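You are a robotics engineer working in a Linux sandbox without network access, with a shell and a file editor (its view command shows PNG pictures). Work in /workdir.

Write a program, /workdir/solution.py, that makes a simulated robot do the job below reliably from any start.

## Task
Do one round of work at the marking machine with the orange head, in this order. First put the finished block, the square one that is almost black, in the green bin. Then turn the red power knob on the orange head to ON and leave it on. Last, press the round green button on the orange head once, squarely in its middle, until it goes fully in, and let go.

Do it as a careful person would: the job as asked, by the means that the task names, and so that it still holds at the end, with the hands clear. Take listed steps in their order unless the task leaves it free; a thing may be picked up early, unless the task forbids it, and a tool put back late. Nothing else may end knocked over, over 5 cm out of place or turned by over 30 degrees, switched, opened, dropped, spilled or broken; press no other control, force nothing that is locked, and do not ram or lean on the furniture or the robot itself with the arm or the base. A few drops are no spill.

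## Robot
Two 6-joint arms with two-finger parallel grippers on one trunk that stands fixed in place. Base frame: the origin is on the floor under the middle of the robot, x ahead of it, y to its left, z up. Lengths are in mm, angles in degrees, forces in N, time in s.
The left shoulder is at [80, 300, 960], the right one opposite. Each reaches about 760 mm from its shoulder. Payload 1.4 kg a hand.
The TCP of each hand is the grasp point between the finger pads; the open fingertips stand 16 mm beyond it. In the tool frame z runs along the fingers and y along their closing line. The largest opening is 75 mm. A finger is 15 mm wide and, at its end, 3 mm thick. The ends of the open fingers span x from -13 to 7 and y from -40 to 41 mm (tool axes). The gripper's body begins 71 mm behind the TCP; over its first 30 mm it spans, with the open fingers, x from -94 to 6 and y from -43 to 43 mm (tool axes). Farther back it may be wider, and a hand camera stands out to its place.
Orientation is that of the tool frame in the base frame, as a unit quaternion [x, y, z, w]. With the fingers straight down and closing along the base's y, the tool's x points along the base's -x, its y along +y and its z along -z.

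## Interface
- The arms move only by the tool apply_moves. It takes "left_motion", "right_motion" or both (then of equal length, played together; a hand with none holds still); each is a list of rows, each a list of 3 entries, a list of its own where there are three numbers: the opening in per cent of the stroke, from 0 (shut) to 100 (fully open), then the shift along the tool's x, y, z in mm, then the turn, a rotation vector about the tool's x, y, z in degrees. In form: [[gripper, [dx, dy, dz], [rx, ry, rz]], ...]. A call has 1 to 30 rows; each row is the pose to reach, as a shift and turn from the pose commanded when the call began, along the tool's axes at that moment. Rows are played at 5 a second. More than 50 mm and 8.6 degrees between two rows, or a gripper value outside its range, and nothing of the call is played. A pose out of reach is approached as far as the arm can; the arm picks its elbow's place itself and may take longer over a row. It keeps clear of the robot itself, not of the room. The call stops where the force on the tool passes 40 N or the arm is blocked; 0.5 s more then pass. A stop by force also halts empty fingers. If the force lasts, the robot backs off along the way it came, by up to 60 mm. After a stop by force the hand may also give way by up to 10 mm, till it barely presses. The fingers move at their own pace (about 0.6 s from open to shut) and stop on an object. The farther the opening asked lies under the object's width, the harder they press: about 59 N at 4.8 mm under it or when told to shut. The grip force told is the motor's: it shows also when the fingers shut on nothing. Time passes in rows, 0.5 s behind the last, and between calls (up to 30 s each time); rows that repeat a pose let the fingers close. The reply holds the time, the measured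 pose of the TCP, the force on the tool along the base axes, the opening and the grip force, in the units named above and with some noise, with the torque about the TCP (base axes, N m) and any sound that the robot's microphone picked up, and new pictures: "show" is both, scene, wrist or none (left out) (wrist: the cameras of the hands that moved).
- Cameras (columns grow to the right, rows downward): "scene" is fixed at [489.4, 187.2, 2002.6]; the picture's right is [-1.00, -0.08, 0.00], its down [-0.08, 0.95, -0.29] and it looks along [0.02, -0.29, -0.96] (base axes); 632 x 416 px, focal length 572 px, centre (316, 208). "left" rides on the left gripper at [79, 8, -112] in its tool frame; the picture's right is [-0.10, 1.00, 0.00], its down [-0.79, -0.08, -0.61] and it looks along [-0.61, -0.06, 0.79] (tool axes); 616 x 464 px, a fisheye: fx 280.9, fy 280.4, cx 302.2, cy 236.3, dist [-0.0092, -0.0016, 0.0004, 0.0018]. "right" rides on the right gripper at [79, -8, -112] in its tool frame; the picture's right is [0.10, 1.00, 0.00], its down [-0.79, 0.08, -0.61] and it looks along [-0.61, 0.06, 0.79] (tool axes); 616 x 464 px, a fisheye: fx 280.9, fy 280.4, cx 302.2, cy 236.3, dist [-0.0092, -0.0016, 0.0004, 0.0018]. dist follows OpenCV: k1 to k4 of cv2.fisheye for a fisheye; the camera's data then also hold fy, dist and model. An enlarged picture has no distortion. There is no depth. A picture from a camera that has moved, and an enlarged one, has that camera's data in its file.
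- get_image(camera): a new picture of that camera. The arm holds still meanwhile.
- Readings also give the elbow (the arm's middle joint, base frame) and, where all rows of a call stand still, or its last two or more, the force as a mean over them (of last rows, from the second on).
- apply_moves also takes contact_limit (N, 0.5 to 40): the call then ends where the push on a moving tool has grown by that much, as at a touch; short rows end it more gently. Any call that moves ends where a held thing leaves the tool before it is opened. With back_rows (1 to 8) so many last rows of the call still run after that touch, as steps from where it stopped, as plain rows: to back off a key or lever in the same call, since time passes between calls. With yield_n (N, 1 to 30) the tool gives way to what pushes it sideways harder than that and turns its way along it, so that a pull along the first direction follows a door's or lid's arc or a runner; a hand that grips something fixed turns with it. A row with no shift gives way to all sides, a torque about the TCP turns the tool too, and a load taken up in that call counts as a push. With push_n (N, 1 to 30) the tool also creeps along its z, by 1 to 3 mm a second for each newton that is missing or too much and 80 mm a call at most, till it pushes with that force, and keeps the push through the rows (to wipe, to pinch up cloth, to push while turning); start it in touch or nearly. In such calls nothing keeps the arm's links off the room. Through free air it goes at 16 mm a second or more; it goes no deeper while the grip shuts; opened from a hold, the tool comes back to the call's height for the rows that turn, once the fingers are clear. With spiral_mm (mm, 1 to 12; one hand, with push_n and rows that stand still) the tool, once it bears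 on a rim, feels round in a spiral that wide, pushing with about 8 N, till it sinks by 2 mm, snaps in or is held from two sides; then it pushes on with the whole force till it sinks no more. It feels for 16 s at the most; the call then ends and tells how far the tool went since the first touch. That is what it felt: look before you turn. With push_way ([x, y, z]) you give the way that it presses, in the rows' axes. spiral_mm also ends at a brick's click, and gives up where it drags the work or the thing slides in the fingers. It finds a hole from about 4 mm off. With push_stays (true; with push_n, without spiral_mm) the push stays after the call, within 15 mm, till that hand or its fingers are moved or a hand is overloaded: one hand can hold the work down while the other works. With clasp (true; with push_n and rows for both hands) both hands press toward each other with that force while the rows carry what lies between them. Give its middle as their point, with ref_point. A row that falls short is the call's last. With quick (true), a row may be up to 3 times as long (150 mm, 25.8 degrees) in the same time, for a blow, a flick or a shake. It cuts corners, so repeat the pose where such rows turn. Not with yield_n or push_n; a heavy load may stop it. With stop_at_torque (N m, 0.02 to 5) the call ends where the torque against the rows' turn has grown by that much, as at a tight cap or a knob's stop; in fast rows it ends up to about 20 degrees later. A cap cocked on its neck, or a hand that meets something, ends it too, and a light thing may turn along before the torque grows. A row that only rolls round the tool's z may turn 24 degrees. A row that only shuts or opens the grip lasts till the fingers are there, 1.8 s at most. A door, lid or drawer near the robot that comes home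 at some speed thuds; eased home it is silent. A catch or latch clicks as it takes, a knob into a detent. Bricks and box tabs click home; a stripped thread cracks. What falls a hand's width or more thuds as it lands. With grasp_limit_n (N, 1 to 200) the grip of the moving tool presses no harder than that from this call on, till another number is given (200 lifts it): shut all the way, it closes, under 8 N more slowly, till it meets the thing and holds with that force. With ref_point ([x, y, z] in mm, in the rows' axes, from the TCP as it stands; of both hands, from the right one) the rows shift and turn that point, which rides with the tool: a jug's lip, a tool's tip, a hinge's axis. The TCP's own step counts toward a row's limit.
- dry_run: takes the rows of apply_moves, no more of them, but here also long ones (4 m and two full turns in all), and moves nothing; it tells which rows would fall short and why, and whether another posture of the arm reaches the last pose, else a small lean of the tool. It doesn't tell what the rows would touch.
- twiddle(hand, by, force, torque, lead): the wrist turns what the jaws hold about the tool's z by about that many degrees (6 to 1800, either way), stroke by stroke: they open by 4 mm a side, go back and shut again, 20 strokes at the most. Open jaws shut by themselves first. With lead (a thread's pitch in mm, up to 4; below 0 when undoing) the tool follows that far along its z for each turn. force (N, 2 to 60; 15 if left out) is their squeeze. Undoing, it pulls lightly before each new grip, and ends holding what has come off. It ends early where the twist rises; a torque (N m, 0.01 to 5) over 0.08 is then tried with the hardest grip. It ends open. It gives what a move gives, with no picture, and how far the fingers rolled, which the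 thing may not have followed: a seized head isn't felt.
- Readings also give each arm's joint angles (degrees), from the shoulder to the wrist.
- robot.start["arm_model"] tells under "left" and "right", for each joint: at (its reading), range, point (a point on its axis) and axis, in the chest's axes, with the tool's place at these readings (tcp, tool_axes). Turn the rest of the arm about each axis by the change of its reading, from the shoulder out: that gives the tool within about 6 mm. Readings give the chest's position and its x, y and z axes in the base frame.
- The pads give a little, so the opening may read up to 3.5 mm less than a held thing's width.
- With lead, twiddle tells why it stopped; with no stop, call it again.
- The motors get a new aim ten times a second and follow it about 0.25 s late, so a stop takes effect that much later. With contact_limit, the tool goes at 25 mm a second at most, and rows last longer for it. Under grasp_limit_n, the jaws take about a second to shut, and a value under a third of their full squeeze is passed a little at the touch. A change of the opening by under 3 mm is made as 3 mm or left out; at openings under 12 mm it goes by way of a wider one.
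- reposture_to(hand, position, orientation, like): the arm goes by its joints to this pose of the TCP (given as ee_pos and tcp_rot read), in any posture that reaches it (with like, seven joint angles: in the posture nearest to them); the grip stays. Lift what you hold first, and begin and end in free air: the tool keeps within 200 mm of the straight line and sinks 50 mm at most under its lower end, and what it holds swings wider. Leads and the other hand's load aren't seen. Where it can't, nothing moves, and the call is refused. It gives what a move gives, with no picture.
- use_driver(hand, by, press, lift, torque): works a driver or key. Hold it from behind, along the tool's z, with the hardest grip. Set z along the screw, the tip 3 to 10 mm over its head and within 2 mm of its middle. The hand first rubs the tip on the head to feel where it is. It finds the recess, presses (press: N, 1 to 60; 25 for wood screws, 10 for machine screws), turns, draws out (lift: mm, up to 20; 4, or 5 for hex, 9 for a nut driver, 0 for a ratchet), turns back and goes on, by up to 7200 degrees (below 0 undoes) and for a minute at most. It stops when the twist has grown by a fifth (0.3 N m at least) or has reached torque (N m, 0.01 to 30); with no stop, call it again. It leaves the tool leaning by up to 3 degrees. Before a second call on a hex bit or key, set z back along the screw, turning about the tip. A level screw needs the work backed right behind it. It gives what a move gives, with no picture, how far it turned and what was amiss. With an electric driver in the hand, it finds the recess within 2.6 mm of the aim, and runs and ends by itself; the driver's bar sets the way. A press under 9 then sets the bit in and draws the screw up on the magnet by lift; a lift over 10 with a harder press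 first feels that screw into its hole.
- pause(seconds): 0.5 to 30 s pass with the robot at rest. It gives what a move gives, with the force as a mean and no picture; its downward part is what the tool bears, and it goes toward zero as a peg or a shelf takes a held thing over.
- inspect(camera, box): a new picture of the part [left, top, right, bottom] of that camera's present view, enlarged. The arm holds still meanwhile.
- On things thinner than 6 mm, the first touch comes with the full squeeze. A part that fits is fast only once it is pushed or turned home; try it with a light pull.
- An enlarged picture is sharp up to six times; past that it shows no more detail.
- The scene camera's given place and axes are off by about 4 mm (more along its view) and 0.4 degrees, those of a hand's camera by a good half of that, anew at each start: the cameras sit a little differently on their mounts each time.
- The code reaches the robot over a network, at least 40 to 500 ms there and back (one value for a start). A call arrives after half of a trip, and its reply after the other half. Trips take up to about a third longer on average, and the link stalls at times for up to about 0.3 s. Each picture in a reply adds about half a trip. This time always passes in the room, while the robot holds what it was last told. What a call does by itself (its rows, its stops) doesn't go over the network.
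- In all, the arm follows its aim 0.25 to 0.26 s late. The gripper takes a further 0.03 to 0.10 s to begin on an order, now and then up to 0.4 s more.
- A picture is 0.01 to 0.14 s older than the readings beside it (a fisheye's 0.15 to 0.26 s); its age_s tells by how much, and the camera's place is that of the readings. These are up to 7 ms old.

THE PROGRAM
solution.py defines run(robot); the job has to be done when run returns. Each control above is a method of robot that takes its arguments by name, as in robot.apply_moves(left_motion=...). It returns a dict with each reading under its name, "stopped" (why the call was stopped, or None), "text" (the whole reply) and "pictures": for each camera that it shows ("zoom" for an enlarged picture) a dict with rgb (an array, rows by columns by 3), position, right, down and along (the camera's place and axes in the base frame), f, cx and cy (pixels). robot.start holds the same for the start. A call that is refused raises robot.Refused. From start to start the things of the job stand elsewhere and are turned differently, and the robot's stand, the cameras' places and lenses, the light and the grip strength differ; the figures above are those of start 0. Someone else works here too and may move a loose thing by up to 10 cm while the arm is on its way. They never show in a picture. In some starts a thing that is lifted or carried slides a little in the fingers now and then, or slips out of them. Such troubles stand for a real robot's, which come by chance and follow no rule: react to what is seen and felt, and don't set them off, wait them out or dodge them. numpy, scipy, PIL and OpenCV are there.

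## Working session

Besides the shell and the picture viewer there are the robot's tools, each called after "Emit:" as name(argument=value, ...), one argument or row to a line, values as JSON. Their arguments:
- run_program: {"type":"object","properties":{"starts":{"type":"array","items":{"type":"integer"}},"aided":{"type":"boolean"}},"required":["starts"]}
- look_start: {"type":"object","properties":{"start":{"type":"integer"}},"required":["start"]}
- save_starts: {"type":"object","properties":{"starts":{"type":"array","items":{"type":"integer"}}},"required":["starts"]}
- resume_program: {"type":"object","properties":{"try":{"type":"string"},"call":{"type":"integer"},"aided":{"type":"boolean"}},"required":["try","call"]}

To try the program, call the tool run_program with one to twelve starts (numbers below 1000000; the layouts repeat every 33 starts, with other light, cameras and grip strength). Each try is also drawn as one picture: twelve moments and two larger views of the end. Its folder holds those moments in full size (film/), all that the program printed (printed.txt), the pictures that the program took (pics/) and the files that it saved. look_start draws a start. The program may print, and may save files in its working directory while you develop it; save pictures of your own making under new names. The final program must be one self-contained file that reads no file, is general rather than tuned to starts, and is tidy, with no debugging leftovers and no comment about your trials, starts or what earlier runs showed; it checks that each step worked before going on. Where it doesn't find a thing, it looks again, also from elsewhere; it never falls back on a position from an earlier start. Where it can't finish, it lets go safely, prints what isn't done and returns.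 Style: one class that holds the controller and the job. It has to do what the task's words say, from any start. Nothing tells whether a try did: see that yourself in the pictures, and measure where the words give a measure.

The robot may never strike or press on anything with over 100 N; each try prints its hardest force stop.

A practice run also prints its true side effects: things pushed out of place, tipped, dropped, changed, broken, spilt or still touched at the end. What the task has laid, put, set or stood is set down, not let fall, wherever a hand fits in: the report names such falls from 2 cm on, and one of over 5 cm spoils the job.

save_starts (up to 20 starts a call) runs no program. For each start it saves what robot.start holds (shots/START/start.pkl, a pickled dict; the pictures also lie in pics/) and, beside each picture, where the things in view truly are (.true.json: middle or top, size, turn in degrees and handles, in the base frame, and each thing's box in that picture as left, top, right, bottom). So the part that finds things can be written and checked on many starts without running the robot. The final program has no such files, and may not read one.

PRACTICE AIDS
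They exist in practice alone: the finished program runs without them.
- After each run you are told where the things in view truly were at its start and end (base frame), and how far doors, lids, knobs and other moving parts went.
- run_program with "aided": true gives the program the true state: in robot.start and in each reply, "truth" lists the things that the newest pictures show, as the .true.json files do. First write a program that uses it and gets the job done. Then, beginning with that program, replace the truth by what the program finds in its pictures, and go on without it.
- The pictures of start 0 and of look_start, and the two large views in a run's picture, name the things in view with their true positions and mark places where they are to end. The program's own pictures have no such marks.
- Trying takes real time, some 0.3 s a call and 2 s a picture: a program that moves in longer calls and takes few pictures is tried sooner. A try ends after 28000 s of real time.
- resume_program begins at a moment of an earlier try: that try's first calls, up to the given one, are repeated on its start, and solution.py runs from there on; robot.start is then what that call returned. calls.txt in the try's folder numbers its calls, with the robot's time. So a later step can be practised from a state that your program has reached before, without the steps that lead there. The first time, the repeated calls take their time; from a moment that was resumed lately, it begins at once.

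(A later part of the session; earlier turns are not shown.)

```bash
cd /workdir; mkdir -p dev; cat > dev/base.py <<'E'
import numpy as np, cv2, pickle, time
from scipy.spatial.transform import Rotation as Rot

def tool_frame(tilt, azim=0.0, roll=0.0):
    down = np.diag([-1.0, 1.0, -1.0])
    return (Rot.from_euler('z', azim, degrees=True) * Rot.from_euler('y', -tilt, degrees=True)).as_matrix() @ down @ Rot.from_euler('z', roll, degrees=True).as_matrix()

class X:
    def __init__(s, robot):
        s.r = robot; s.last = robot.start; s.grip = {'left': 100, 'right': 100}; s.log = []
        s.rec('start', robot.start)
    def rec(s, name, rep):
        s.log.append((name, rep)); s.last = {**s.last, **rep}
        return rep
    def save(s):
        pickle.dump(s.log, open('log.pkl', 'wb'))
    def pose(s, h):
        return np.array(s.last[h + '_ee_pos']), Rot.from_quat(s.last[h + '_tcp_rot']).as_matrix()
    def rows(s, h, p, R, step=30, turn=6):
        p0, R0 = s.pose(h)
        d = R0.T @ (np.array(p, float) - p0); w = Rot.from_matrix(R0.T @ R).as_rotvec(degrees=True)
        n = int(max(1, np.ceil(np.linalg.norm(d) / step), np.ceil(np.linalg.norm(w) / turn)))
        return [[s.grip[h], (d * k / n).tolist(), (w * k / n).tolist()] for k in range(1, n + 1)]
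    def go(s, h, p, R, step=30, turn=6, **kw):
        rep = s.rec('go', s.r.apply_moves(**{h + '_motion': s.rows(h, p, R, step, turn)}, **kw))
        q, Q = s.pose(h)
        print('go', h, np.round(p), 'err', np.round(q - p, 1), np.round(Rot.from_matrix(Q @ R.T).as_rotvec(degrees=True), 1), 'F', rep[h + '_force'], 'J', rep[h + '_joint angles'], rep['stopped'], 't', rep['t'])
        return rep
    def pic(s, cam, name=''):
        return s.rec('pic ' + name, s.r.get_image(camera=cam))
    def zoom(s, cam, box, name=''):
        return s.rec('zoom ' + name, s.r.inspect(camera=cam, box=[int(b) for b in box]))
    def zoom_at(s, p, half):
        c = s.r.start['pictures']['scene']; d = np.array(p) - c['position']
        u = c['cx'] + c['f'] * d @ c['right'] / (d @ c['along']); v = c['cy'] + c['f'] * d @ c['down'] / (d @ c['along'])
        r = half * c['f'] / (d @ c['along'])
        return s.zoom('scene', [max(0, u - r), max(0, v - r), min(632, u + r), min(416, v + r)])
E
cat > dev/e1.py <<'E'
def run(robot):
    x = X(robot)
    r = x.zoom_at([780, -220, 900], 180); print(r['text']); print({k: (v if k != 'rgb' else v.shape) for k, v in r['pictures']['zoom'].items()})
    x.zoom_at([670, 50, 1080], 110)
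    x.go('right', [380, -300, 1000], tool_frame(0))
    x.go('right', [480, -300, 1000], tool_frame(30))
    r = x.go('right', [500, -300, 960], tool_frame(40)); print(r['text'])
    x.pic('right')
    x.go('left', [400, 300, 1000], tool_frame(20))
    x.go('left', [500, 150, 1090], tool_frame(90))
    x.go('left', [560, 80, 1090], tool_frame(90))
    x.go('left', [560, 80, 1090], tool_frame(90))
    r = x.pic('left'); print(r['text'])
    r = x.zoom('left', [200, 150, 420, 370]); print({k: (v if k != 'rgb' else v.shape) for k, v in r['pictures']['zoom'].items()})
    x.zoom_at([480, 80, 1090], 160)
    x.zoom_at([440, -300, 1000], 160)
    x.save()
E
cat dev/base.py dev/e1.py > solution.py
```

```text
(no output)
```

Emit:
run_program(
  starts=[0],
  aided=true,
)

```text
start 0: the program ran to its end; ended at 16 s after 14 calls; force stops 0; side effects: none; picture: runs/003_start0/film.png
truly, at the start (base frame, mm): hardened sample middle [573.0, -299.0, 862.0], turned -173.0 degrees; pass bin top [780.0, -220.0, 852.0], turned 90.0 degrees; dot-peen marker power switch middle [656.0, 100.0, 1090.0], turned to 0.0 degrees (shut 0.0, open 90.0); dot-peen marker mark button middle [662.0, 0.0, 1080.0], slid to -0.0 (shut 0.0, open 5.0); annealed sample middle [740.0, -360.0, 862.0], turned 90.0 degrees; pass bin middle [780.0, -220.0, 895.0], turned 90.0 degrees; anvil wipe middle [780.0, 350.0, 853.0], its own corners [[839.0, 268.0, 851.0], [841.0, 274.0, 853.0], [838.0, 275.0, 854.0], [833.0, 272.0, 856.0]], 27% lying open; dot-peen marker stylus carriage middle [710.0, 50.0, 969.0], slid to 0.0 (shut -16.0, open 16.0); aluminium block middle [730.0, 50.0, 892.0], turned 90.0 degrees; demagnetiser power switch middle [616.0, 690.0, 898.0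], turned to 0.0 degrees (shut 0.0, open 90.0)
truly, at the end (base frame, mm): hardened sample middle [573.0, -299.0, 862.0], turned -173.0 degrees; pass bin top [780.0, -220.0, 852.0], turned 90.0 degrees; dot-peen marker power switch middle [656.0, 100.0, 1090.0], turned to 0.0 degrees (shut 0.0, open 90.0); dot-peen marker mark button middle [662.0, 0.0, 1080.0], slid to -0.0 (shut 0.0, open 5.0); dot-peen marker stylus carriage middle [710.0, 50.0, 969.0], slid to 0.0 (shut -16.0, open 16.0); dot-peen marker pin middle [710.0, 50.0, 922.0], slid to 0.0 (shut 0.0, open 7.0); annealed sample middle [740.0, -360.0, 862.0], turned 90.0 degrees; aluminium block middle [730.0, 50.0, 892.0], turned 90.0 degrees; pass bin middle [780.0, -220.0, 895.0], turned 90.0 degrees; hardness tester anvil middle [730.0, -650.0, 987.0], slid to 0.0 (shut 0.0, open 28.0); anvil wipe middle [780.0, 350.0, 853.0], its own corners [[839.0, 268.0, 851.0], [841.0, 274.0, 853.0], [838.0, 275.0, 854.0], [833.0, 272.0, 856.0]], 27% lying open
truly, parts that move: dot-peen marker power switch turns from 0 (shut) to 90 (open) degrees: 0 at the start, 0 to 0 on the way, 0 at the end; dot-peen marker mark button slides from 0 (shut) to 5 (open) mm: -0 at the start, -0 to -0 on the way, -0 at the end; dot-peen marker stylus carriage slides from -16 (shut) to 16 (open) mm: 0 at the start, 0 to 0 on the way, 0 at the end; demagnetiser power switch turns from 0 (shut) to 90 (open) degrees: 0 at the start, 0 to 0 on the way, 0 at the end; hardness tester anvil slides from 0 (shut) to 28 (open) mm: 0 at the start, 0 to 0 on the way, 0 at the end; dot-peen marker pin slides from 0 (shut) to 7 (open) mm: 0 at the start, 0 to 0 on the way, 0 at the end
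2.38 times; it has an f, cx and cy of its own
{'position': array([ 489.4,  187.2, 2002.6]), 'right': array([-0.9967, -0.081 ,  0.    ]), 'down': array([-0.0775,  0.9539, -0.29  ]), 'along': array([ 0.0235, -0.289 , -0.957 ]), 'f': 1358.5, 'cx': 613.1, 'cy': 313.8, 'age_s': 0.031, 'rgb': (416, 632, 3)}
go right [ 380 -300 1000] err [-0.6  0.7 -5.7] [0.2 0.8 0.1] F [-0.5, -0.8, -2.9] J [0.0, 21.3, 0.0, 76.0, 83.5, 89.8, -0.1] None t 2.4
go right [ 480 -300 1000] err [ 1.5 -0.6  3.2] [-0.1 -0.   0.1] F [7.9, -0.6, 3.6] J [-0.1, 14.9, 0.0, 84.7, 50.4, 90.0, -0.1] None t 4.5
go right [ 500 -300  960] err [ 1.  -0.9 -0.9] [-0.1  0.1 -0. ] F [3.6, 0.4, 0.6] J [-0.1, 11.5, 0.0, 102.9, 25.7, 90.1, -0.2] None t 5.7
t: 5.7
left_ee_pos: [396.0, 299.4, 885.5]
left_tcp_rot: [0.005, 1.0, 0.003, -0.001]
left_force: [0.9, -0.1, 0.0]
left_ft_torque: [-0.02, -0.01, 0.0]
left_finger_gap: 75.1
left_grip_force: 0.1
left_joint angles: [0.3, 26.6, 0.0, 93.3, 60.2, 90.4, -0.3]
left_elbow: [197.9, 299.2, 1196.0]
right_ee_pos: [501.0, -300.9, 959.1]
right_tcp_rot: [0.0, 0.94, -0.001, 0.341]
right_force: [3.6, 0.4, 0.6]
right_ft_torque: [-0.03, 0.1, -0.01]
right_finger_gap: 75.1
right_grip_force: 0.0
right_joint angles: [-0.1, 11.5, 0.0, 102.9, 25.7, 90.1, -0.2]
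right_elbow: [133.1, -299.8, 1219.2]
right joints allow a turn about the tool's z of: [120.0, -120.0]
chest position: [-0.1, 0.1, 960.0]
chest axes: [[1.0, 0.0, 0.0], [0.0, 1.0, 0.0], [0.0, 0.0, 1.0]]
go left [ 400  300 1000] err [-1.5 -0.6 -5.3] [0.1 0.8 0. ] F [-3.8, -0.9, -4.5] J [0.2, 6.4, 0.0, 94.3, 60.2, 90.1, 0.2] None t 7.8
go left [ 500  150 1090] err [ 0.6  2.3 11.1] [-0.5 -1.   0. ] F [0.8, 0.1, 2.8] J [28.3, -4.7, 0.0, 127.6, -34.0, 118.3, -0.1] None t 11.2
go left [ 560   80 1090] err [-2.   0.8 -4.3] [ 0.  -0.1  0. ] F [-4.8, 3.7, -0.6] J [33.4, 14.6, 0.0, 109.3, -34.0, 123.4, -0.1] None t 12.9
go left [ 560   80 1090] err [ 0.6 -0.4 -0.3] [ 0.2  0.1 -0.1] F [-4.4, 3.4, -3.1] J [33.4, 14.8, 0.0, 107.7, -32.5, 123.3, -0.2] None t 13.9
taken
{'position': array([ 449.2,   87.7, 1010.3]), 'right': array([0.0019, 0.9948, 0.1021]), 'down': array([-0.6107, -0.0797,  0.7879]), 'along': array([ 0.7919, -0.0639,  0.6073]), 'f': 680.1, 'cx': 283.3, 'cy': 234.2, 'age_s': 0.162, 'rgb': (616, 616, 3)}
```

```bash
cd /workdir; ls runs/003_start0 runs/003_start0/pics runs/003_start0/film; cat runs/003_start0/calls.txt | cut -c1-200; head -5 runs/003_start0/printed.txt; cat > tmp/cat.py <<'E'
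import sys,cv2,numpy as np
out=sys.argv[1]; cols=int(sys.argv[2]); sc=float(sys.argv[3])
ims=[cv2.imread(f) for f in sys.argv[4:]]
ims=[cv2.resize(i,None,fx=sc,fy=sc,interpolation=cv2.INTER_AREA if sc<1 else cv2.INTER_CUBIC) for i in ims]
h=max(i.shape[0] for i in ims); w=max(i.shape[1] for i in ims)
ims=[cv2.copyMakeBorder(i,0,h-i.shape[0],0,w-i.shape[1],0) for i in ims]
while len(ims)%cols: ims.append(ims[0]*0)
cv2.imwrite(out,np.vstack([np.hstack(ims[i:i+cols]) for i in range(0,len(ims),cols)]))
E
python3 tmp/cat.py tmp/a.png 3 1 $(ls runs/003_start0/pics/*.png | grep -v 000_)
```

```text
runs/003_start0:
calls.txt
film
film.png
log.pkl
pics
printed.txt
solution.py

runs/003_start0/film:
00_0s.png
01_0s.png
02_6s.png
03_6s.png
04_6s.png
05_6s.png
06_11s.png
07_11s.png
08_11s.png
09_11s.png
10_16s.png
11_16s.png

runs/003_start0/pics:
000_left.json
000_left.png
000_right.json
000_right.png
000_scene.json
000_scene.png
001_zoom.json
001_zoom.png
002_zoom.json
002_zoom.png
007_right.json
007_right.png
013_left.json
013_left.png
014_zoom.json
014_zoom.png
015_zoom.json
015_zoom.png
016_zoom.json
016_zoom.png
1 0.2 s inspect
2 0.6 s inspect
3 2.4 s apply_moves
4 4.5 s apply_moves
5 5.7 s apply_moves
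6 6.0 s get_image
7 7.8 s apply_moves
8 11.2 s apply_moves
9 12.9 s apply_moves
10 13.9 s apply_moves
11 14.3 s get_image
12 14.7 s inspect
13 15.2 s inspect
14 15.6 s inspect
2.38 times; it has an f, cx and cy of its own
{'position': array([ 489.4,  187.2, 2002.6]), 'right': array([-0.9967, -0.081 ,  0.    ]), 'down': array([-0.0775,  0.9539, -0.29  ]), 'along': array([ 0.0235, -0.289 , -0.957 ]), 'f': 1358.5, 'cx': 613.1, 'cy': 313.8, 'age_s': 0.031, 'rgb': (416, 632, 3)}
go right [ 380 -300 1000] err [-0.6  0.7 -5.7] [0.2 0.8 0.1] F [-0.5, -0.8, -2.9] J [0.0, 21.3, 0.0, 76.0, 83.5, 89.8, -0.1] None t 2.4
go right [ 480 -300 1000] err [ 1.5 -0.6  3.2] [-0.1 -0.   0.1] F [7.9, -0.6, 3.6] J [-0.1, 14.9, 0.0, 84.7, 50.4, 90.0, -0.1] None t 4.5
go right [ 500 -300  960] err [ 1.  -0.9 -0.9] [-0.1  0.1 -0. ] F [3.6, 0.4, 0.6] J [-0.1, 11.5, 0.0, 102.9, 25.7, 90.1, -0.2] None t 5.7
```

View /workdir/tmp/a.png

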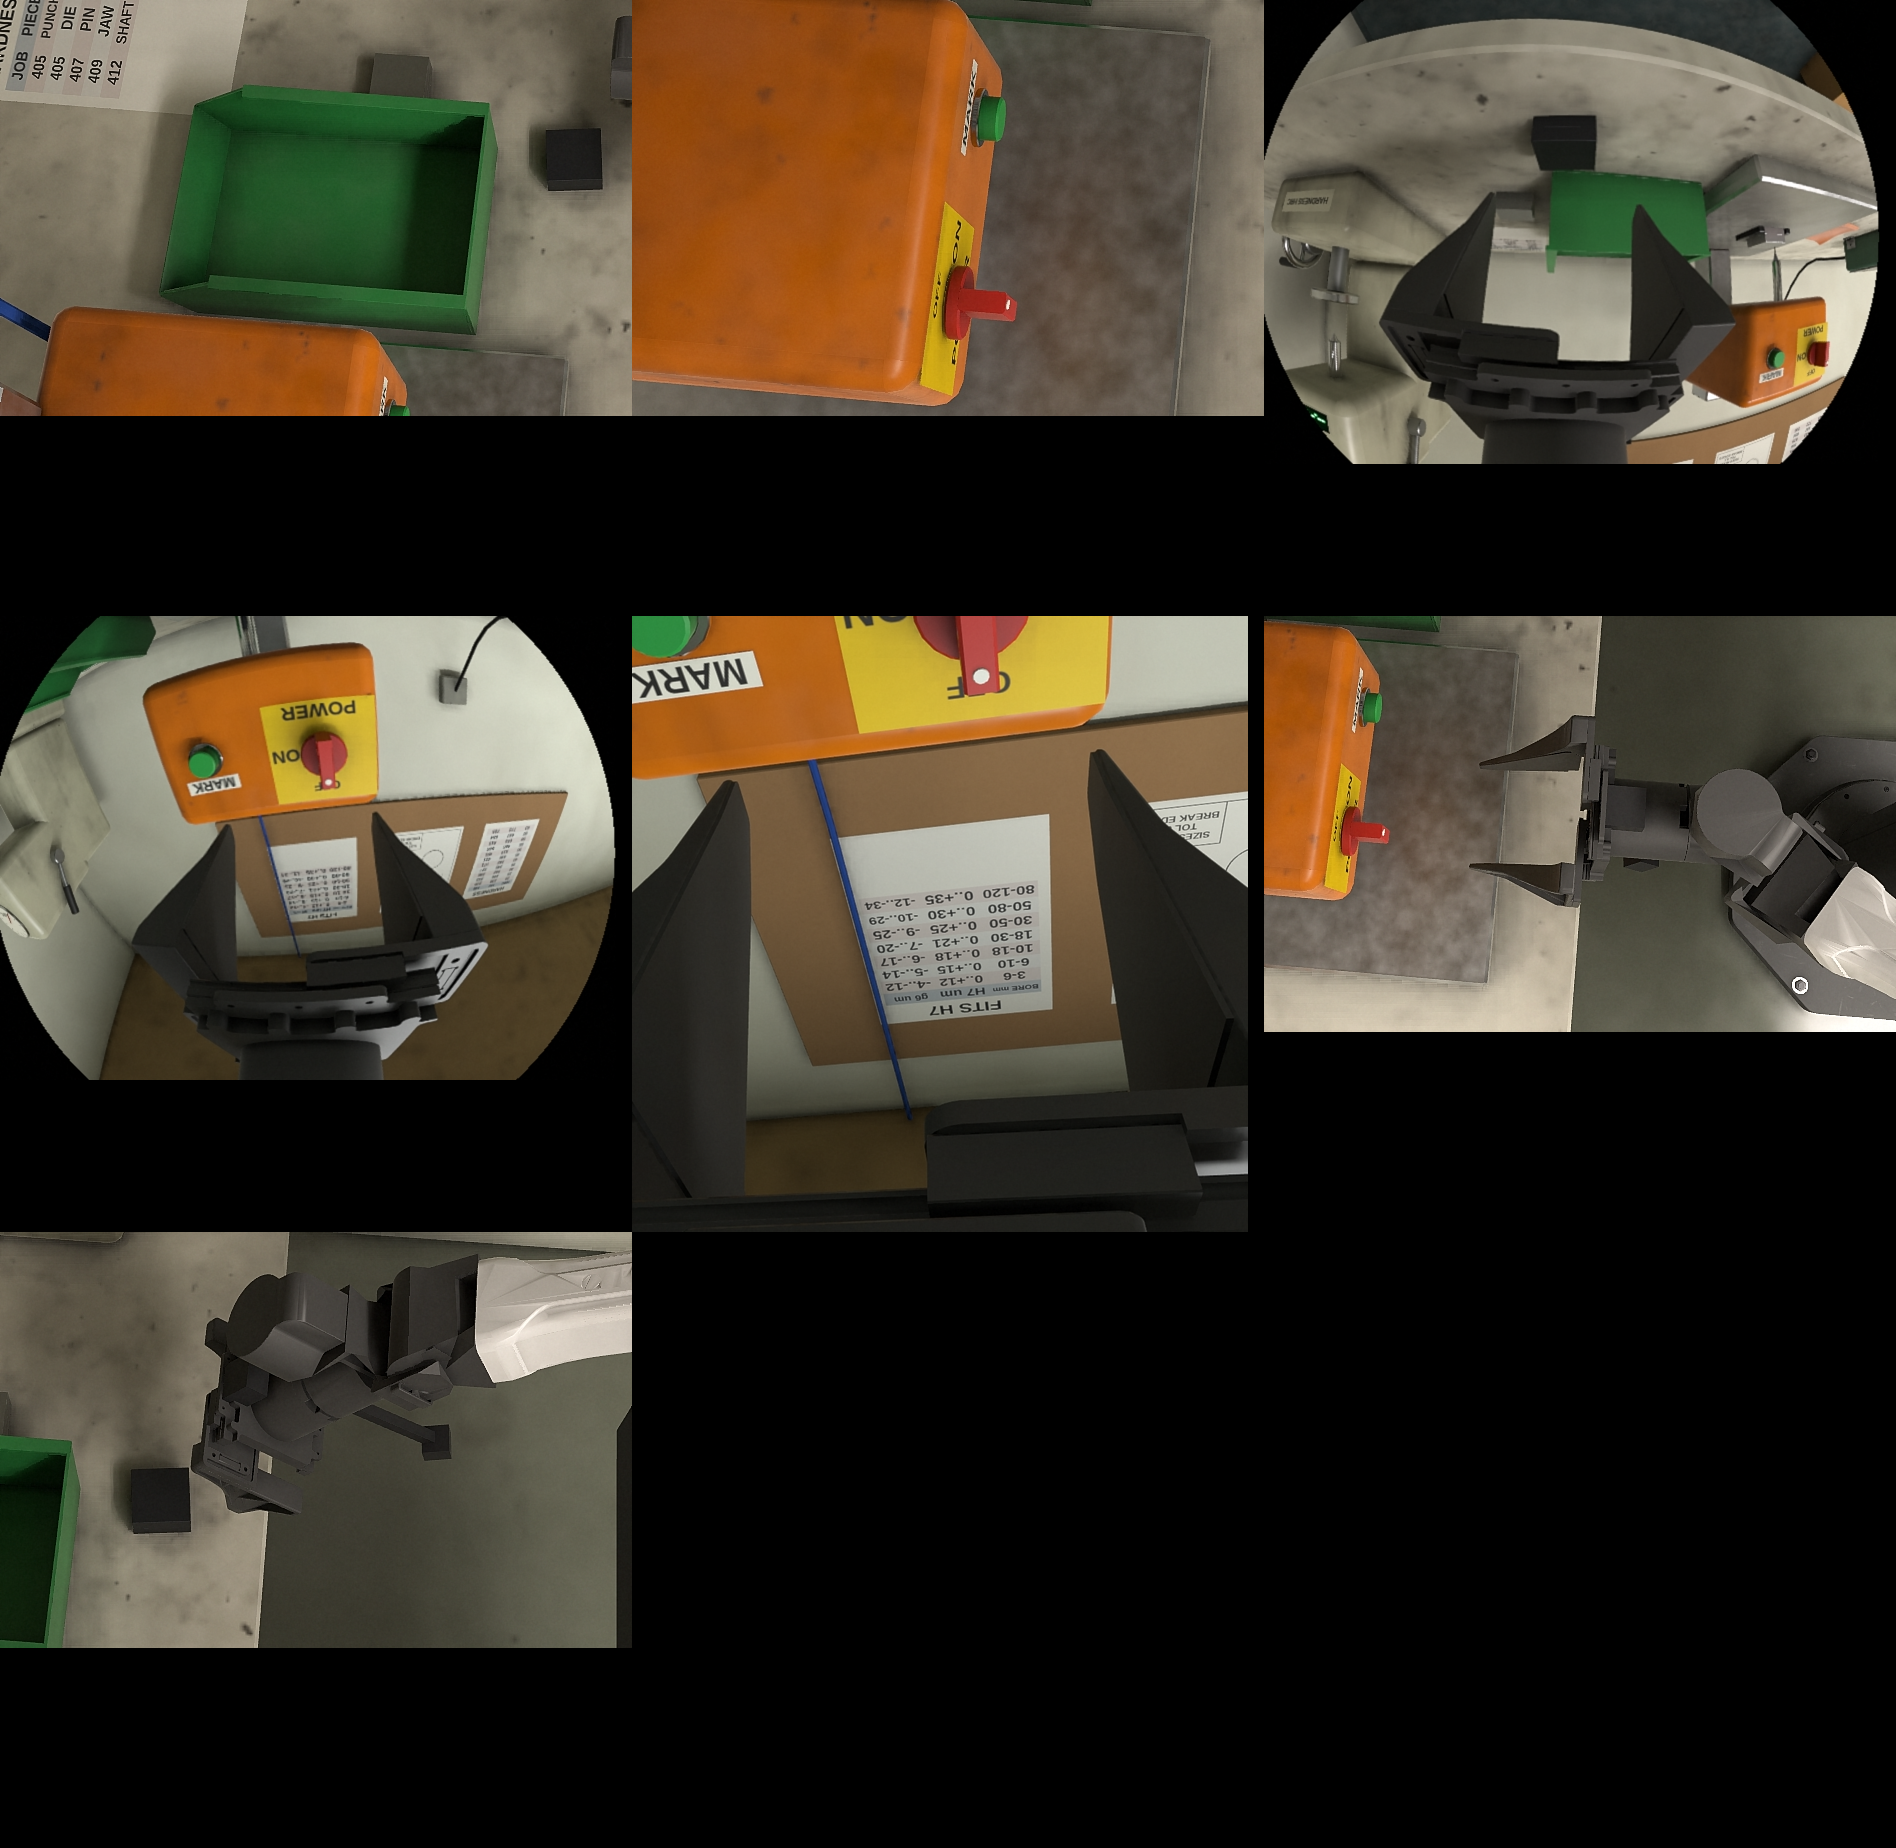

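```bash
cd /workdir; cat > dev/cam.py <<'E'
import numpy as np
def axes(c): return np.array([c['right'],c['down'],c['along']],float)
def proj_local(c,q):
    q=np.asarray(q,float)
    if c.get('model')=='fisheye':
        r=np.hypot(q[...,0],q[...,1]); th=np.arctan2(r,q[...,2]); k=c['dist']
        d=th*(1+k[0]*th**2+k[1]*th**4+k[2]*th**6+k[3]*th**8)/np.maximum(r,1e-9)
        return np.stack([c['cx']+c['f']*d*q[...,0],c['cy']+c['fy']*d*q[...,1]],-1)
    return np.stack([c['cx']+c['f']*q[...,0]/q[...,2],c['cy']+c['f']*q[...,1]/q[...,2]],-1)
def proj(c,p): return proj_local(c,(np.asarray(p,float)-c['position'])@axes(c).T)
E
python3 - <<'E'
import pickle,sys,numpy as np,cv2
sys.path.insert(0,'dev')
from cam import *
L=pickle.load(open('runs/003_start0/log.pkl','rb'))
for n,r in L:
    if n.startswith('pic'):
        print(n,[k for k in r.keys()])
        for cn,c in r['pictures'].items():
            for t in (r['truth'] if isinstance(r['truth'],list) else r['truth']):
                if 'centre' in t: print(cn,t['name'],t.get('box'),proj(c,t['centre']).round(1), proj(c,t['handles'][0]).round(1) if 'handles' in t else '')
E
cat runs/003_start0/pics/013_left.json
```

```text
pic  ['stopped', 'text', 'taken', 'truth', 'pictures']
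right hardened sample None [306.9 136.8] 
right dot-peen marker power switch None [547.8 356.4] [551.9 357. ]
right dot-peen marker mark button None [506.5 359.7] [509.4 360.3]
right annealed sample None [253. 198.] 
right pass bin None [344.7 234.8] 
right anvil wipe None [562.4 236.9] 
right dot-peen marker stylus carriage None [509.9 283.5] 
right aluminium block None [499.9 239.4] 
right hardness tester anvil None [ 71.2 263.5] 
right demagnetiser power switch None [652.8 249.5] [655.2 248.9]
pic  ['stopped', 'text', 'taken', 'truth', 'pictures']
left hardened sample None [-95.2  75.8] 
left dot-peen marker power switch None [328.9 153.6] [329.9 157.8]
left dot-peen marker mark button None [206.1 154.3] [203.9 157. ]
left dot-peen marker stylus carriage None [254.   15.7] 
left dot-peen marker pin None [247.8 -30.1] 
left annealed sample None [-4.8 63.9] 
left aluminium block None [248.4 -50.3] 
left pass bin None [68.5 38.9] 
left hardness tester anvil None [-38.9 175.6] 
left anvil wipe None [500.8 -43.8] 
{"position": [449.1, 87.7, 1010.3], "right": [0.0019, 0.9948, 0.1021], "down": [-0.6106, -0.0797, 0.7879], "along": [0.7919, -0.0639, 0.6073], "f": 280.9, "cx": 302.2, "cy": 236.3, "fy": 280.4, "dist": [-0.0092, -0.0016, 0.0004, 0.0018], "model": "fisheye", "age_s": 0.167}
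```

```bash
cd /workdir; cat > dev/e2.py <<'E'
def run(robot):
    x = X(robot)
    x.go('left', [400, 300, 1000], tool_frame(20))
    x.go('left', [540, 200, 1150], tool_frame(90))
    x.go('left', [560, 200, 1150], tool_frame(90, 0, 90))
    x.go('left', [560, 200, 1150], tool_frame(90, 0, 90))
    x.zoom_at([470, 200, 1150], 115)
    x.go('left', [560, 200, 1150], tool_frame(90, 0, 0))
    x.go('left', [560, 200, 1150], tool_frame(90, 0, 0))
    x.zoom_at([470, 200, 1150], 115)
    for p, t, a in [([560, 60, 1130], 90, 0), ([600, 60, 1120], 80, 0), ([560, 140, 1090], 70, -20), ([570, 0, 1060], 85, 10), ([615, 100, 1090], 90, 0), ([615, 0, 1080], 90, 0)]:
        x.go('left', p, tool_frame(t, a))
        x.rec('pause', robot.pause(seconds=0.5))
        x.pic('left')
        x.zoom('left', [110, 10, 450, 270])
    x.go('left', [450, 300, 1080], tool_frame(70))
    x.go('right', [400, -300, 1000], tool_frame(10))
    for p, t, a in [([520, -300, 940], 35, 0), ([560, -260, 1040], 30, 0), ([660, -260, 1080], 35, 0), ([700, -260, 1040], 45, 0), ([720, -260, 980], 45, 0)]:
        x.go('right', p, tool_frame(t, a))
        x.rec('pause', robot.pause(seconds=0.5))
        x.pic('right')
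    for t in (35, 45, 55):
        p0, R0 = x.pose('right')
        rows = []
        for xx in range(660, 790, 10):
            R = tool_frame(t, 3.5)
            rows.append([100, (R0.T @ (np.array([xx, -260, 880]) - p0)).tolist(), Rot.from_matrix(R0.T @ R).as_rotvec(degrees=True).tolist()])
        r = robot.dry_run(right_motion=rows)
        print(t, r)
    x.save()
E
cat dev/base.py dev/e2.py > solution.py
```

```text
(no output)
```

Emit:
run_program(
  starts=[0],
)

```text
start 0: the program ran to its end; ended at 62 s after 52 calls; force stops 0; side effects: none; picture: runs/004_start0/film.png
truly, at the start (base frame, mm): hardened sample middle [573.0, -299.0, 862.0], turned -173.0 degrees; pass bin top [780.0, -220.0, 852.0], turned 90.0 degrees; dot-peen marker power switch middle [656.0, 100.0, 1090.0], turned to 0.0 degrees (shut 0.0, open 90.0); dot-peen marker mark button middle [662.0, 0.0, 1080.0], slid to -0.0 (shut 0.0, open 5.0); annealed sample middle [740.0, -360.0, 862.0], turned 90.0 degrees; pass bin middle [780.0, -220.0, 895.0], turned 90.0 degrees; anvil wipe middle [780.0, 350.0, 853.0], its own corners [[839.0, 268.0, 851.0], [841.0, 274.0, 853.0], [838.0, 275.0, 854.0], [833.0, 272.0, 856.0]], 27% lying open; dot-peen marker stylus carriage middle [710.0, 50.0, 969.0], slid to 0.0 (shut -16.0, open 16.0); aluminium block middle [730.0, 50.0, 892.0], turned 90.0 degrees; demagnetiser power switch middle [616.0, 690.0, 898.0], turned to 0.0 degrees (shut 0.0, open 90.0)
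truly, at the end (base frame, mm): hardened sample middle [573.0, -299.0, 862.0], turned -173.0 degrees; pass bin top [780.0, -220.0, 852.0], turned 90.0 degrees; dot-peen marker power switch middle [656.0, 100.0, 1090.0], turned to 0.0 degrees (shut 0.0, open 90.0); dot-peen marker mark button middle [662.0, 0.0, 1080.0], slid to -0.0 (shut 0.0, open 5.0); pass bin middle [780.0, -220.0, 895.0], turned 90.0 degrees; annealed sample middle [740.0, -360.0, 862.0], turned 90.0 degrees; dot-peen marker stylus carriage middle [710.0, 50.0, 969.0], slid to 0.0 (shut -16.0, open 16.0); dot-peen marker pin middle [710.0, 50.0, 922.0], slid to 0.0 (shut 0.0, open 7.0); aluminium block middle [730.0, 50.0, 892.0], turned 90.0 degrees; hardness tester anvil middle [730.0, -650.0, 987.0], slid to 0.0 (shut 0.0, open 28.0); anvil wipe middle [780.0, 350.0, 853.0], its own corners [[839.0, 268.0, 851.0], [841.0, 274.0, 853.0], [838.0, 275.0, 854.0], [833.0, 272.0, 856.0]], 27% lying open
truly, parts that move: dot-peen marker power switch turns from 0 (shut) to 90 (open) degrees: 0 at the start, 0 to 0 on the way, 0 at the end; dot-peen marker mark button slides from 0 (shut) to 5 (open) mm: -0 at the start, -0 to -0 on the way, -0 at the end; dot-peen marker stylus carriage slides from -16 (shut) to 16 (open) mm: 0 at the start, 0 to 0 on the way, 0 at the end; demagnetiser power switch turns from 0 (shut) to 90 (open) degrees: 0 at the start, 0 to 0 on the way, 0 at the end; dot-peen marker pin slides from 0 (shut) to 7 (open) mm: 0 at the start, 0 to 0 on the way, 0 at the end; hardness tester anvil slides from 0 (shut) to 28 (open) mm: 0 at the start, 0 to 0 on the way, 0 at the end
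, 0.0, 96.5, -30.8, 118.1, -0.1] None t 33.6
go left [ 615    0 1080] err [-3.8  1.9  9.6] [-0.7 -1.  -0.7] F [-7.5, 6.7, -1.0] J [37.6, 33.1, 0.0, 82.6, -26.8, 126.9, 0.0] None t 37.6
go left [ 450  300 1080] err [ 2.4 -2.   4.6] [ 0.6 -0.2  0.4] F [2.7, -0.5, 1.9] J [0.9, -20.2, 0.0, 124.1, 5.9, 91.4, -0.1] None t 43.1
go right [ 400 -300 1000] err [-0.3  0.6 -6.2] [0.2 0.9 0.1] F [-2.1, 0.6, -4.4] J [0.0, 16.2, 0.0, 81.9, 72.7, 89.8, -0.1] None t 44.7
go right [ 520 -300  940] err [ 2.7 -1.4 12.6] [-0.1 -1.5 -0. ] F [-3.0, 0.6, 0.9] J [-0.2, 19.0, 0.0, 93.4, 31.1, 90.0, -0.2] None t 46.5
go right [ 560 -260 1040] err [-0.4 -1.2 -1.4] [ 0.1 -0.3  0. ] F [-11.7, -2.2, -6.5] J [4.8, 39.8, 0.0, 39.2, 70.8, 92.3, 4.3] None t 50.0
go right [ 660 -260 1080] err [-85.2  -0.1 -31.4] [0.5 3.2 0. ] F [-7.2, -0.8, -2.6] J [4.8, 49.1, 0.0, 20.2, 79.0, 92.2, 4.2] None t 52.8
go right [ 700 -260 1040] err [-121.2   -0.6    0.4] [ 0.2 13.8 -0.1] F [-1.1, -0.4, 0.9] J [4.7, 52.3, 0.0, 15.6, 80.9, 92.4, 4.2] None t 55.5
go right [ 720 -260  980] err [-126.9   -0.3   44.2] [ 0.1 12.8 -0.2] F [4.0, 0.2, 1.3] J [4.8, 51.5, 0.0, 22.1, 74.4, 92.7, 4.2] None t 58.5
35 {'stopped': None, 'text': 'right hand would fall short: row 3, 4, 5, 6, 7, 8, 9, 10, 11, 12, 13 (row 3: the arm is stretched; short by 5.0 mm and 0.0 degrees; no clear posture reaches the last pose from here)', 'right hand would fall short': 'row 3, 4, 5, 6, 7, 8, 9, 10, 11, 12, 13 (row 3: the arm is stretched; short by 5.0 mm and 0.0 degrees; no clear posture reaches the last pose from here)', 'pictures': {}}
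45 {'stopped': None, 'text': 'right hand would fall short: row 7, 8, 9, 10, 11, 12, 13 (row 7: the arm is stretched; short by 4.0 mm and 0.0 degrees; no clear posture reaches the last pose from here)', 'right hand would fall short': 'row 7, 8, 9, 10, 11, 12, 13 (row 7: the arm is stretched; short by 4.0 mm and 0.0 degrees; no clear posture reaches the last pose from here)', 'pictures': {}}
55 {'stopped': None, 'text': 'right hand would fall short: row 11, 12, 13 (row 11: the arm is stretched; short by 5.0 mm and 0.0 degrees; no clear posture reaches the last pose from here; it does with the tool turned by [2.0, -30.0, 0.0] degrees about the base axes)', 'right hand would fall short': 'row 11, 12, 13 (row 11: the arm is stretched; short by 5.0 mm and 0.0 degrees; no clear posture reaches the last pose from here; it does with the tool turned by [2.0, -30.0, 0.0] degrees about the base axes)', 'pictures': {}}
```

```bash
cd /workdir; cut -c1-170 runs/004_start0/printed.txt | head -13; ls runs/004_start0/pics/*.png | xargs -n1 basename | tr '\n' ' '; f=($(ls runs/004_start0/pics/*zoom.png)); python3 tmp/cat.py tmp/a.png 2 1.5 ${f[0]} ${f[1]}
```

```text
go left [ 400  300 1000] err [-0.1 -0.4 -4.5] [ 0.2  0.7 -0.2] F [3.3, -0.8, 0.5] J [0.1, 6.6, 0.0, 93.8, 60.3, 90.0, -0.1] None t 1.5
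go left [ 540  200 1150] err [-3.4  1.7  9.8] [-0.7 -1.  -0.1] F [0.9, 0.4, 2.1] J [17.4, -4.5, 0.0, 113.6, -20.2, 107.3, 0.4] None t 4.7
go left [ 560  200 1150] err [ 1.1 -0.1  2.2] [ 0.1 -0.1  0.2] F [-2.8, 1.9, 0.5] J [23.4, 6.2, 0.0, 113.9, -30.2, 113.6, -90.2] None t 8.7
go left [ 560  200 1150] err [1.1 0.  0.6] [ 0.2 -0.   0.2] F [-0.2, 1.7, 1.5] J [23.4, 6.2, 0.0, 114.1, -30.4, 113.6, -90.2] None t 9.7
go left [ 560  200 1150] err [  1.8  -1.2 -10.5] [ 0.6  0.8 -0.2] F [-2.7, -0.5, -3.1] J [16.7, 1.6, 0.0, 110.6, -21.4, 106.5, -0.3] None t 14.4
go left [ 560  200 1150] err [-0.7 -0.7 -4.7] [ 0.2  0.5 -0.2] F [-1.2, -0.3, -3.4] J [16.7, 0.9, 0.0, 110.3, -20.6, 106.5, 0.0] None t 15.4
go left [ 560   60 1130] err [-1.7  4.2  9.3] [-0.4 -0.6 -0.2] F [-1.1, 2.9, 0.3] J [35.3, 13.7, 0.0, 98.2, -22.6, 125.1, 0.0] None t 17.9
go left [ 600   60 1120] err [-0.7  0.2  2.8] [ 0.1 -0.7  0.2] F [-8.9, 5.0, -4.3] J [32.2, 23.9, 0.0, 78.5, -1.4, 122.0, 5.8] None t 21.4
go left [ 560  140 1090] err [ 5.2 -3.5 -4.6] [-0.3  0.2  0.1] F [5.2, -1.8, 2.7] J [17.1, 10.6, 0.0, 95.4, 4.1, 87.3, -0.6] None t 25.4
go left [ 570    0 1060] err [-6.5  3.9  0.6] [ 0.3  0.8 -0.4] F [-7.1, 6.8, -0.4] J [43.2, 30.4, 0.0, 85.8, -16.7, 142.4, 7.0] None t 29.8
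go left [ 615  100 1090] err [ 4.1 -4.1 -5.4] [ 0.  -0.2  0.5] F [3.0, -1.6, -0.5] J [27.6, 24.1, 0.0, 96.5, -30.8, 118.1, -0.1] None t 33.6
go left [ 615    0 1080] err [-3.8  1.9  9.6] [-0.7 -1.  -0.7] F [-7.5, 6.7, -1.0] J [37.6, 33.1, 0.0, 82.6, -26.8, 126.9, 0.0] None t 37.6
go left [ 450  300 1080] err [ 2.4 -2.   4.6] [ 0.6 -0.2  0.4] F [2.7, -0.5, 1.9] J [0.9, -20.2, 0.0, 124.1, 5.9, 91.4, -0.1] None t 43.1
000_left.png 000_right.png 000_scene.png 006_zoom.png 010_zoom.png 013_left.png 015_zoom.png 018_left.png 019_zoom.png 023_left.png 024_zoom.png 028_left.png 029_zoom.png 032_left.png 033_zoom.png 037_left.png 038_zoom.png 044_right.png 048_right.png 052_right.png 055_right.png 059_right.png 
```

View /workdir/tmp/a.png

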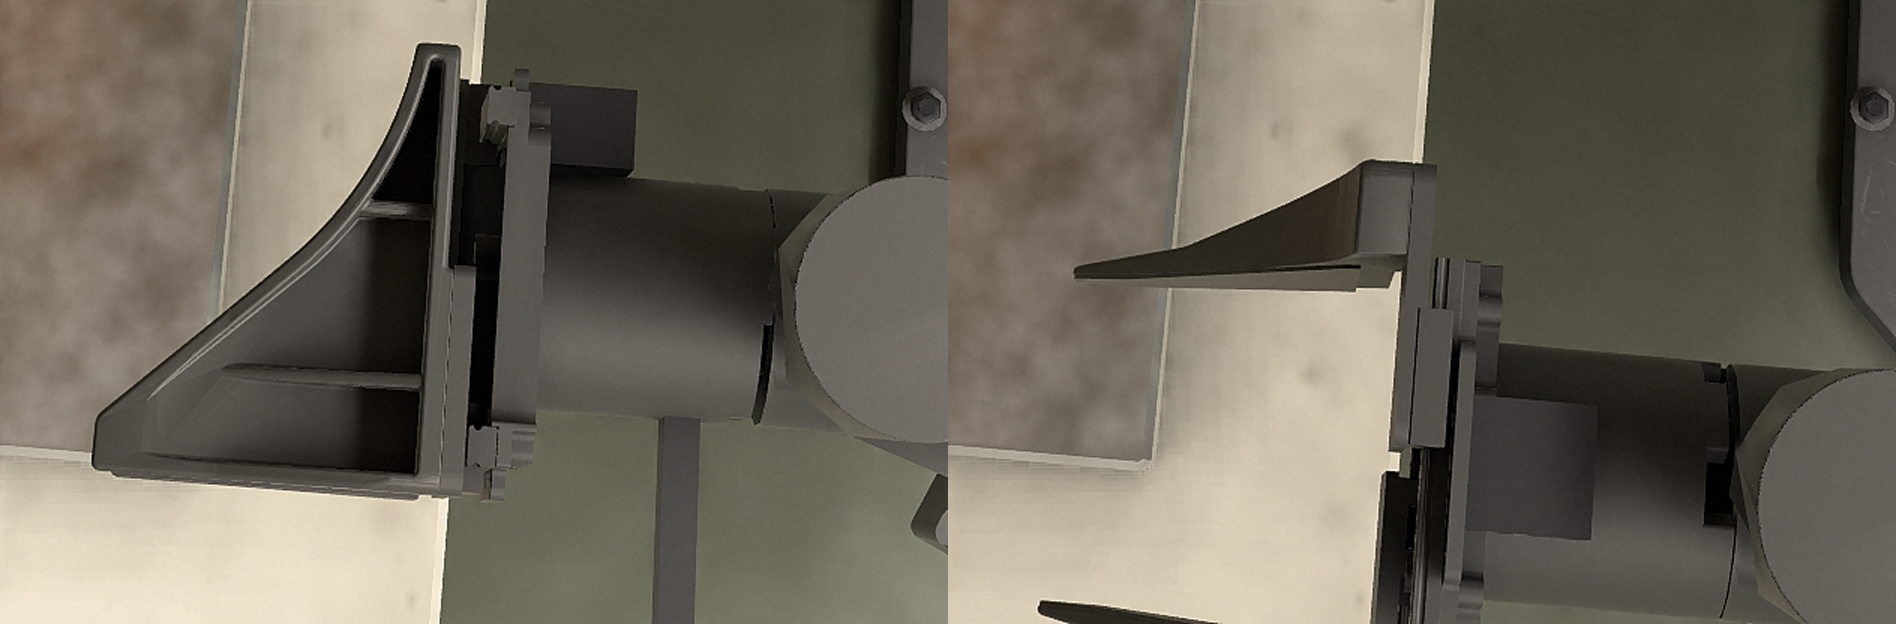

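```bash
cd /workdir; cat > dev/reach.py <<'E'
import numpy as np,sys
sys.path.insert(0,'dev')
from base import tool_frame
def stretch(p,R,side=-1):
    c6=np.array(p)+R@np.array([-44.3,0,-166.0])
    base=np.array([60,300*side,960.])
    e=c6-base; e[2]=0; e/=np.linalg.norm(e)
    n=np.cross([0,0,1],e)
    u=R[:,2]-n*(R[:,2]@n); u/=np.linalg.norm(u)
    return np.linalg.norm(c6-74*u-(base+20*e))
if __name__=='__main__':
    for t,x in ((35,675),(45,716),(55,755)): print(stretch([x,-260,880],tool_frame(t,3.5)))
    for bx,by in ((749,-215),(780,-220),(780,-170),(780,-120),(800,-170),(820,-170),(820,-120)):
      for tg in (30,40):
        best=[]
        for t in range(30,76,2):
            R=tool_frame(t); th=np.radians(t)
            for z in np.arange(865,960,1.):
                dt=np.radians(t-tg); low=z-21*np.cos(dt)-25*abs(np.sin(dt))
                if low<852: continue
                xs=np.arange(bx-135+35,bx,1.)
                ok=[x for x in xs if stretch([x,by-15,z+12],R)<511]
                if not ok: continue
                h=940-z; d=np.array(ok)-(bx-135+4)
                c=np.minimum(d*np.cos(th)-h*np.sin(th)-6, 115-((d+4)*np.sin(th)+h*np.cos(th)))
                if c.max()>=5:
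                    best.append((round(z-8.5*np.cos(dt)-864.5,1),t,z,ok[c.argmax()],round(low-852,1))); break
        print(bx,by,tg,sorted(best)[:3])
E
python3 dev/reach.py | sed 's/np.float64//g'
```

```text
514.8997124222237
513.3101490173988
513.6290430518461
749 -215 30 [((5.1), 40, (878.0), (686.0), (1.0)), ((5.2), 42, (878.0), (695.0), (0.3)), ((6.3), 44, (879.0), (701.0), (0.6))]
749 -215 40 [((1.0), 42, (874.0), (696.0), (0.1)), ((2.0), 40, (875.0), (687.0), (2.0)), ((2.0), 44, (875.0), (700.0), (0.3))]
780 -220 30 [((14.7), 54, (887.0), (741.0), (5.6)), ((15.6), 52, (888.0), (734.0), (7.2)), ((17.9), 56, (890.0), (743.0), (8.2))]
780 -220 40 [((14.3), 54, (887.0), (741.0), (8.6)), ((15.2), 52, (888.0), (734.0), (10.3)), ((17.3), 56, (890.0), (743.0), (10.9))]
780 -170 30 [((19.9), 56, (892.0), (740.0), (10.2)), ((21.0), 58, (893.0), (745.0), (10.7)), ((22.7), 54, (895.0), (731.0), (13.6))]
780 -170 40 [((19.3), 56, (892.0), (740.0), (12.9)), ((20.4), 58, (893.0), (745.0), (13.3)), ((22.3), 54, (895.0), (731.0), (16.6))]
780 -120 30 [((29.1), 60, (901.0), (739.0), (18.3)), ((29.3), 62, (901.0), (746.0), (17.9)), ((30.0), 58, (902.0), (731.0), (19.7))]
780 -120 40 [((28.5), 60, (901.0), (739.0), (20.7)), ((28.6), 62, (901.0), (746.0), (20.2)), ((29.4), 58, (902.0), (731.0), (22.3))]
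800 -170 30 [((34.1), 60, (906.0), (751.0), (23.3)), ((34.3), 62, (906.0), (758.0), (22.9)), ((34.5), 64, (906.0), (765.0), (22.6))]
800 -170 40 [((33.5), 60, (906.0), (751.0), (25.7)), ((33.6), 62, (906.0), (758.0), (25.2)), ((33.7), 64, (906.0), (765.0), (24.6))]
820 -170 30 [((45.5), 64, (917.0), (762.0), (33.6)), ((45.6), 66, (917.0), (769.0), (33.3)), ((46.3), 62, (918.0), (755.0), (34.9))]
820 -170 40 [((44.7), 64, (917.0), (762.0), (35.6)), ((44.9), 66, (917.0), (769.0), (35.2)), ((45.6), 62, (918.0), (755.0), (37.2))]
820 -120 30 [((51.6), 66, (923.0), (755.0), (39.3)), ((51.8), 68, (923.0), (761.0), (39.1)), ((52.5), 64, (924.0), (748.0), (40.6))]
820 -120 40 [((50.9), 66, (923.0), (755.0), (41.2)), ((51.0), 68, (923.0), (761.0), (40.7)), ((51.7), 64, (924.0), (748.0), (42.6))]
```

```bash
cd /workdir/runs/004_start0/pics; python3 ../../../tmp/cat.py ../../../tmp/a.png 3 1 015_zoom.png 029_zoom.png 033_zoom.png 037_left.png 052_right.png 059_right.png
```

```text
(no output)
```

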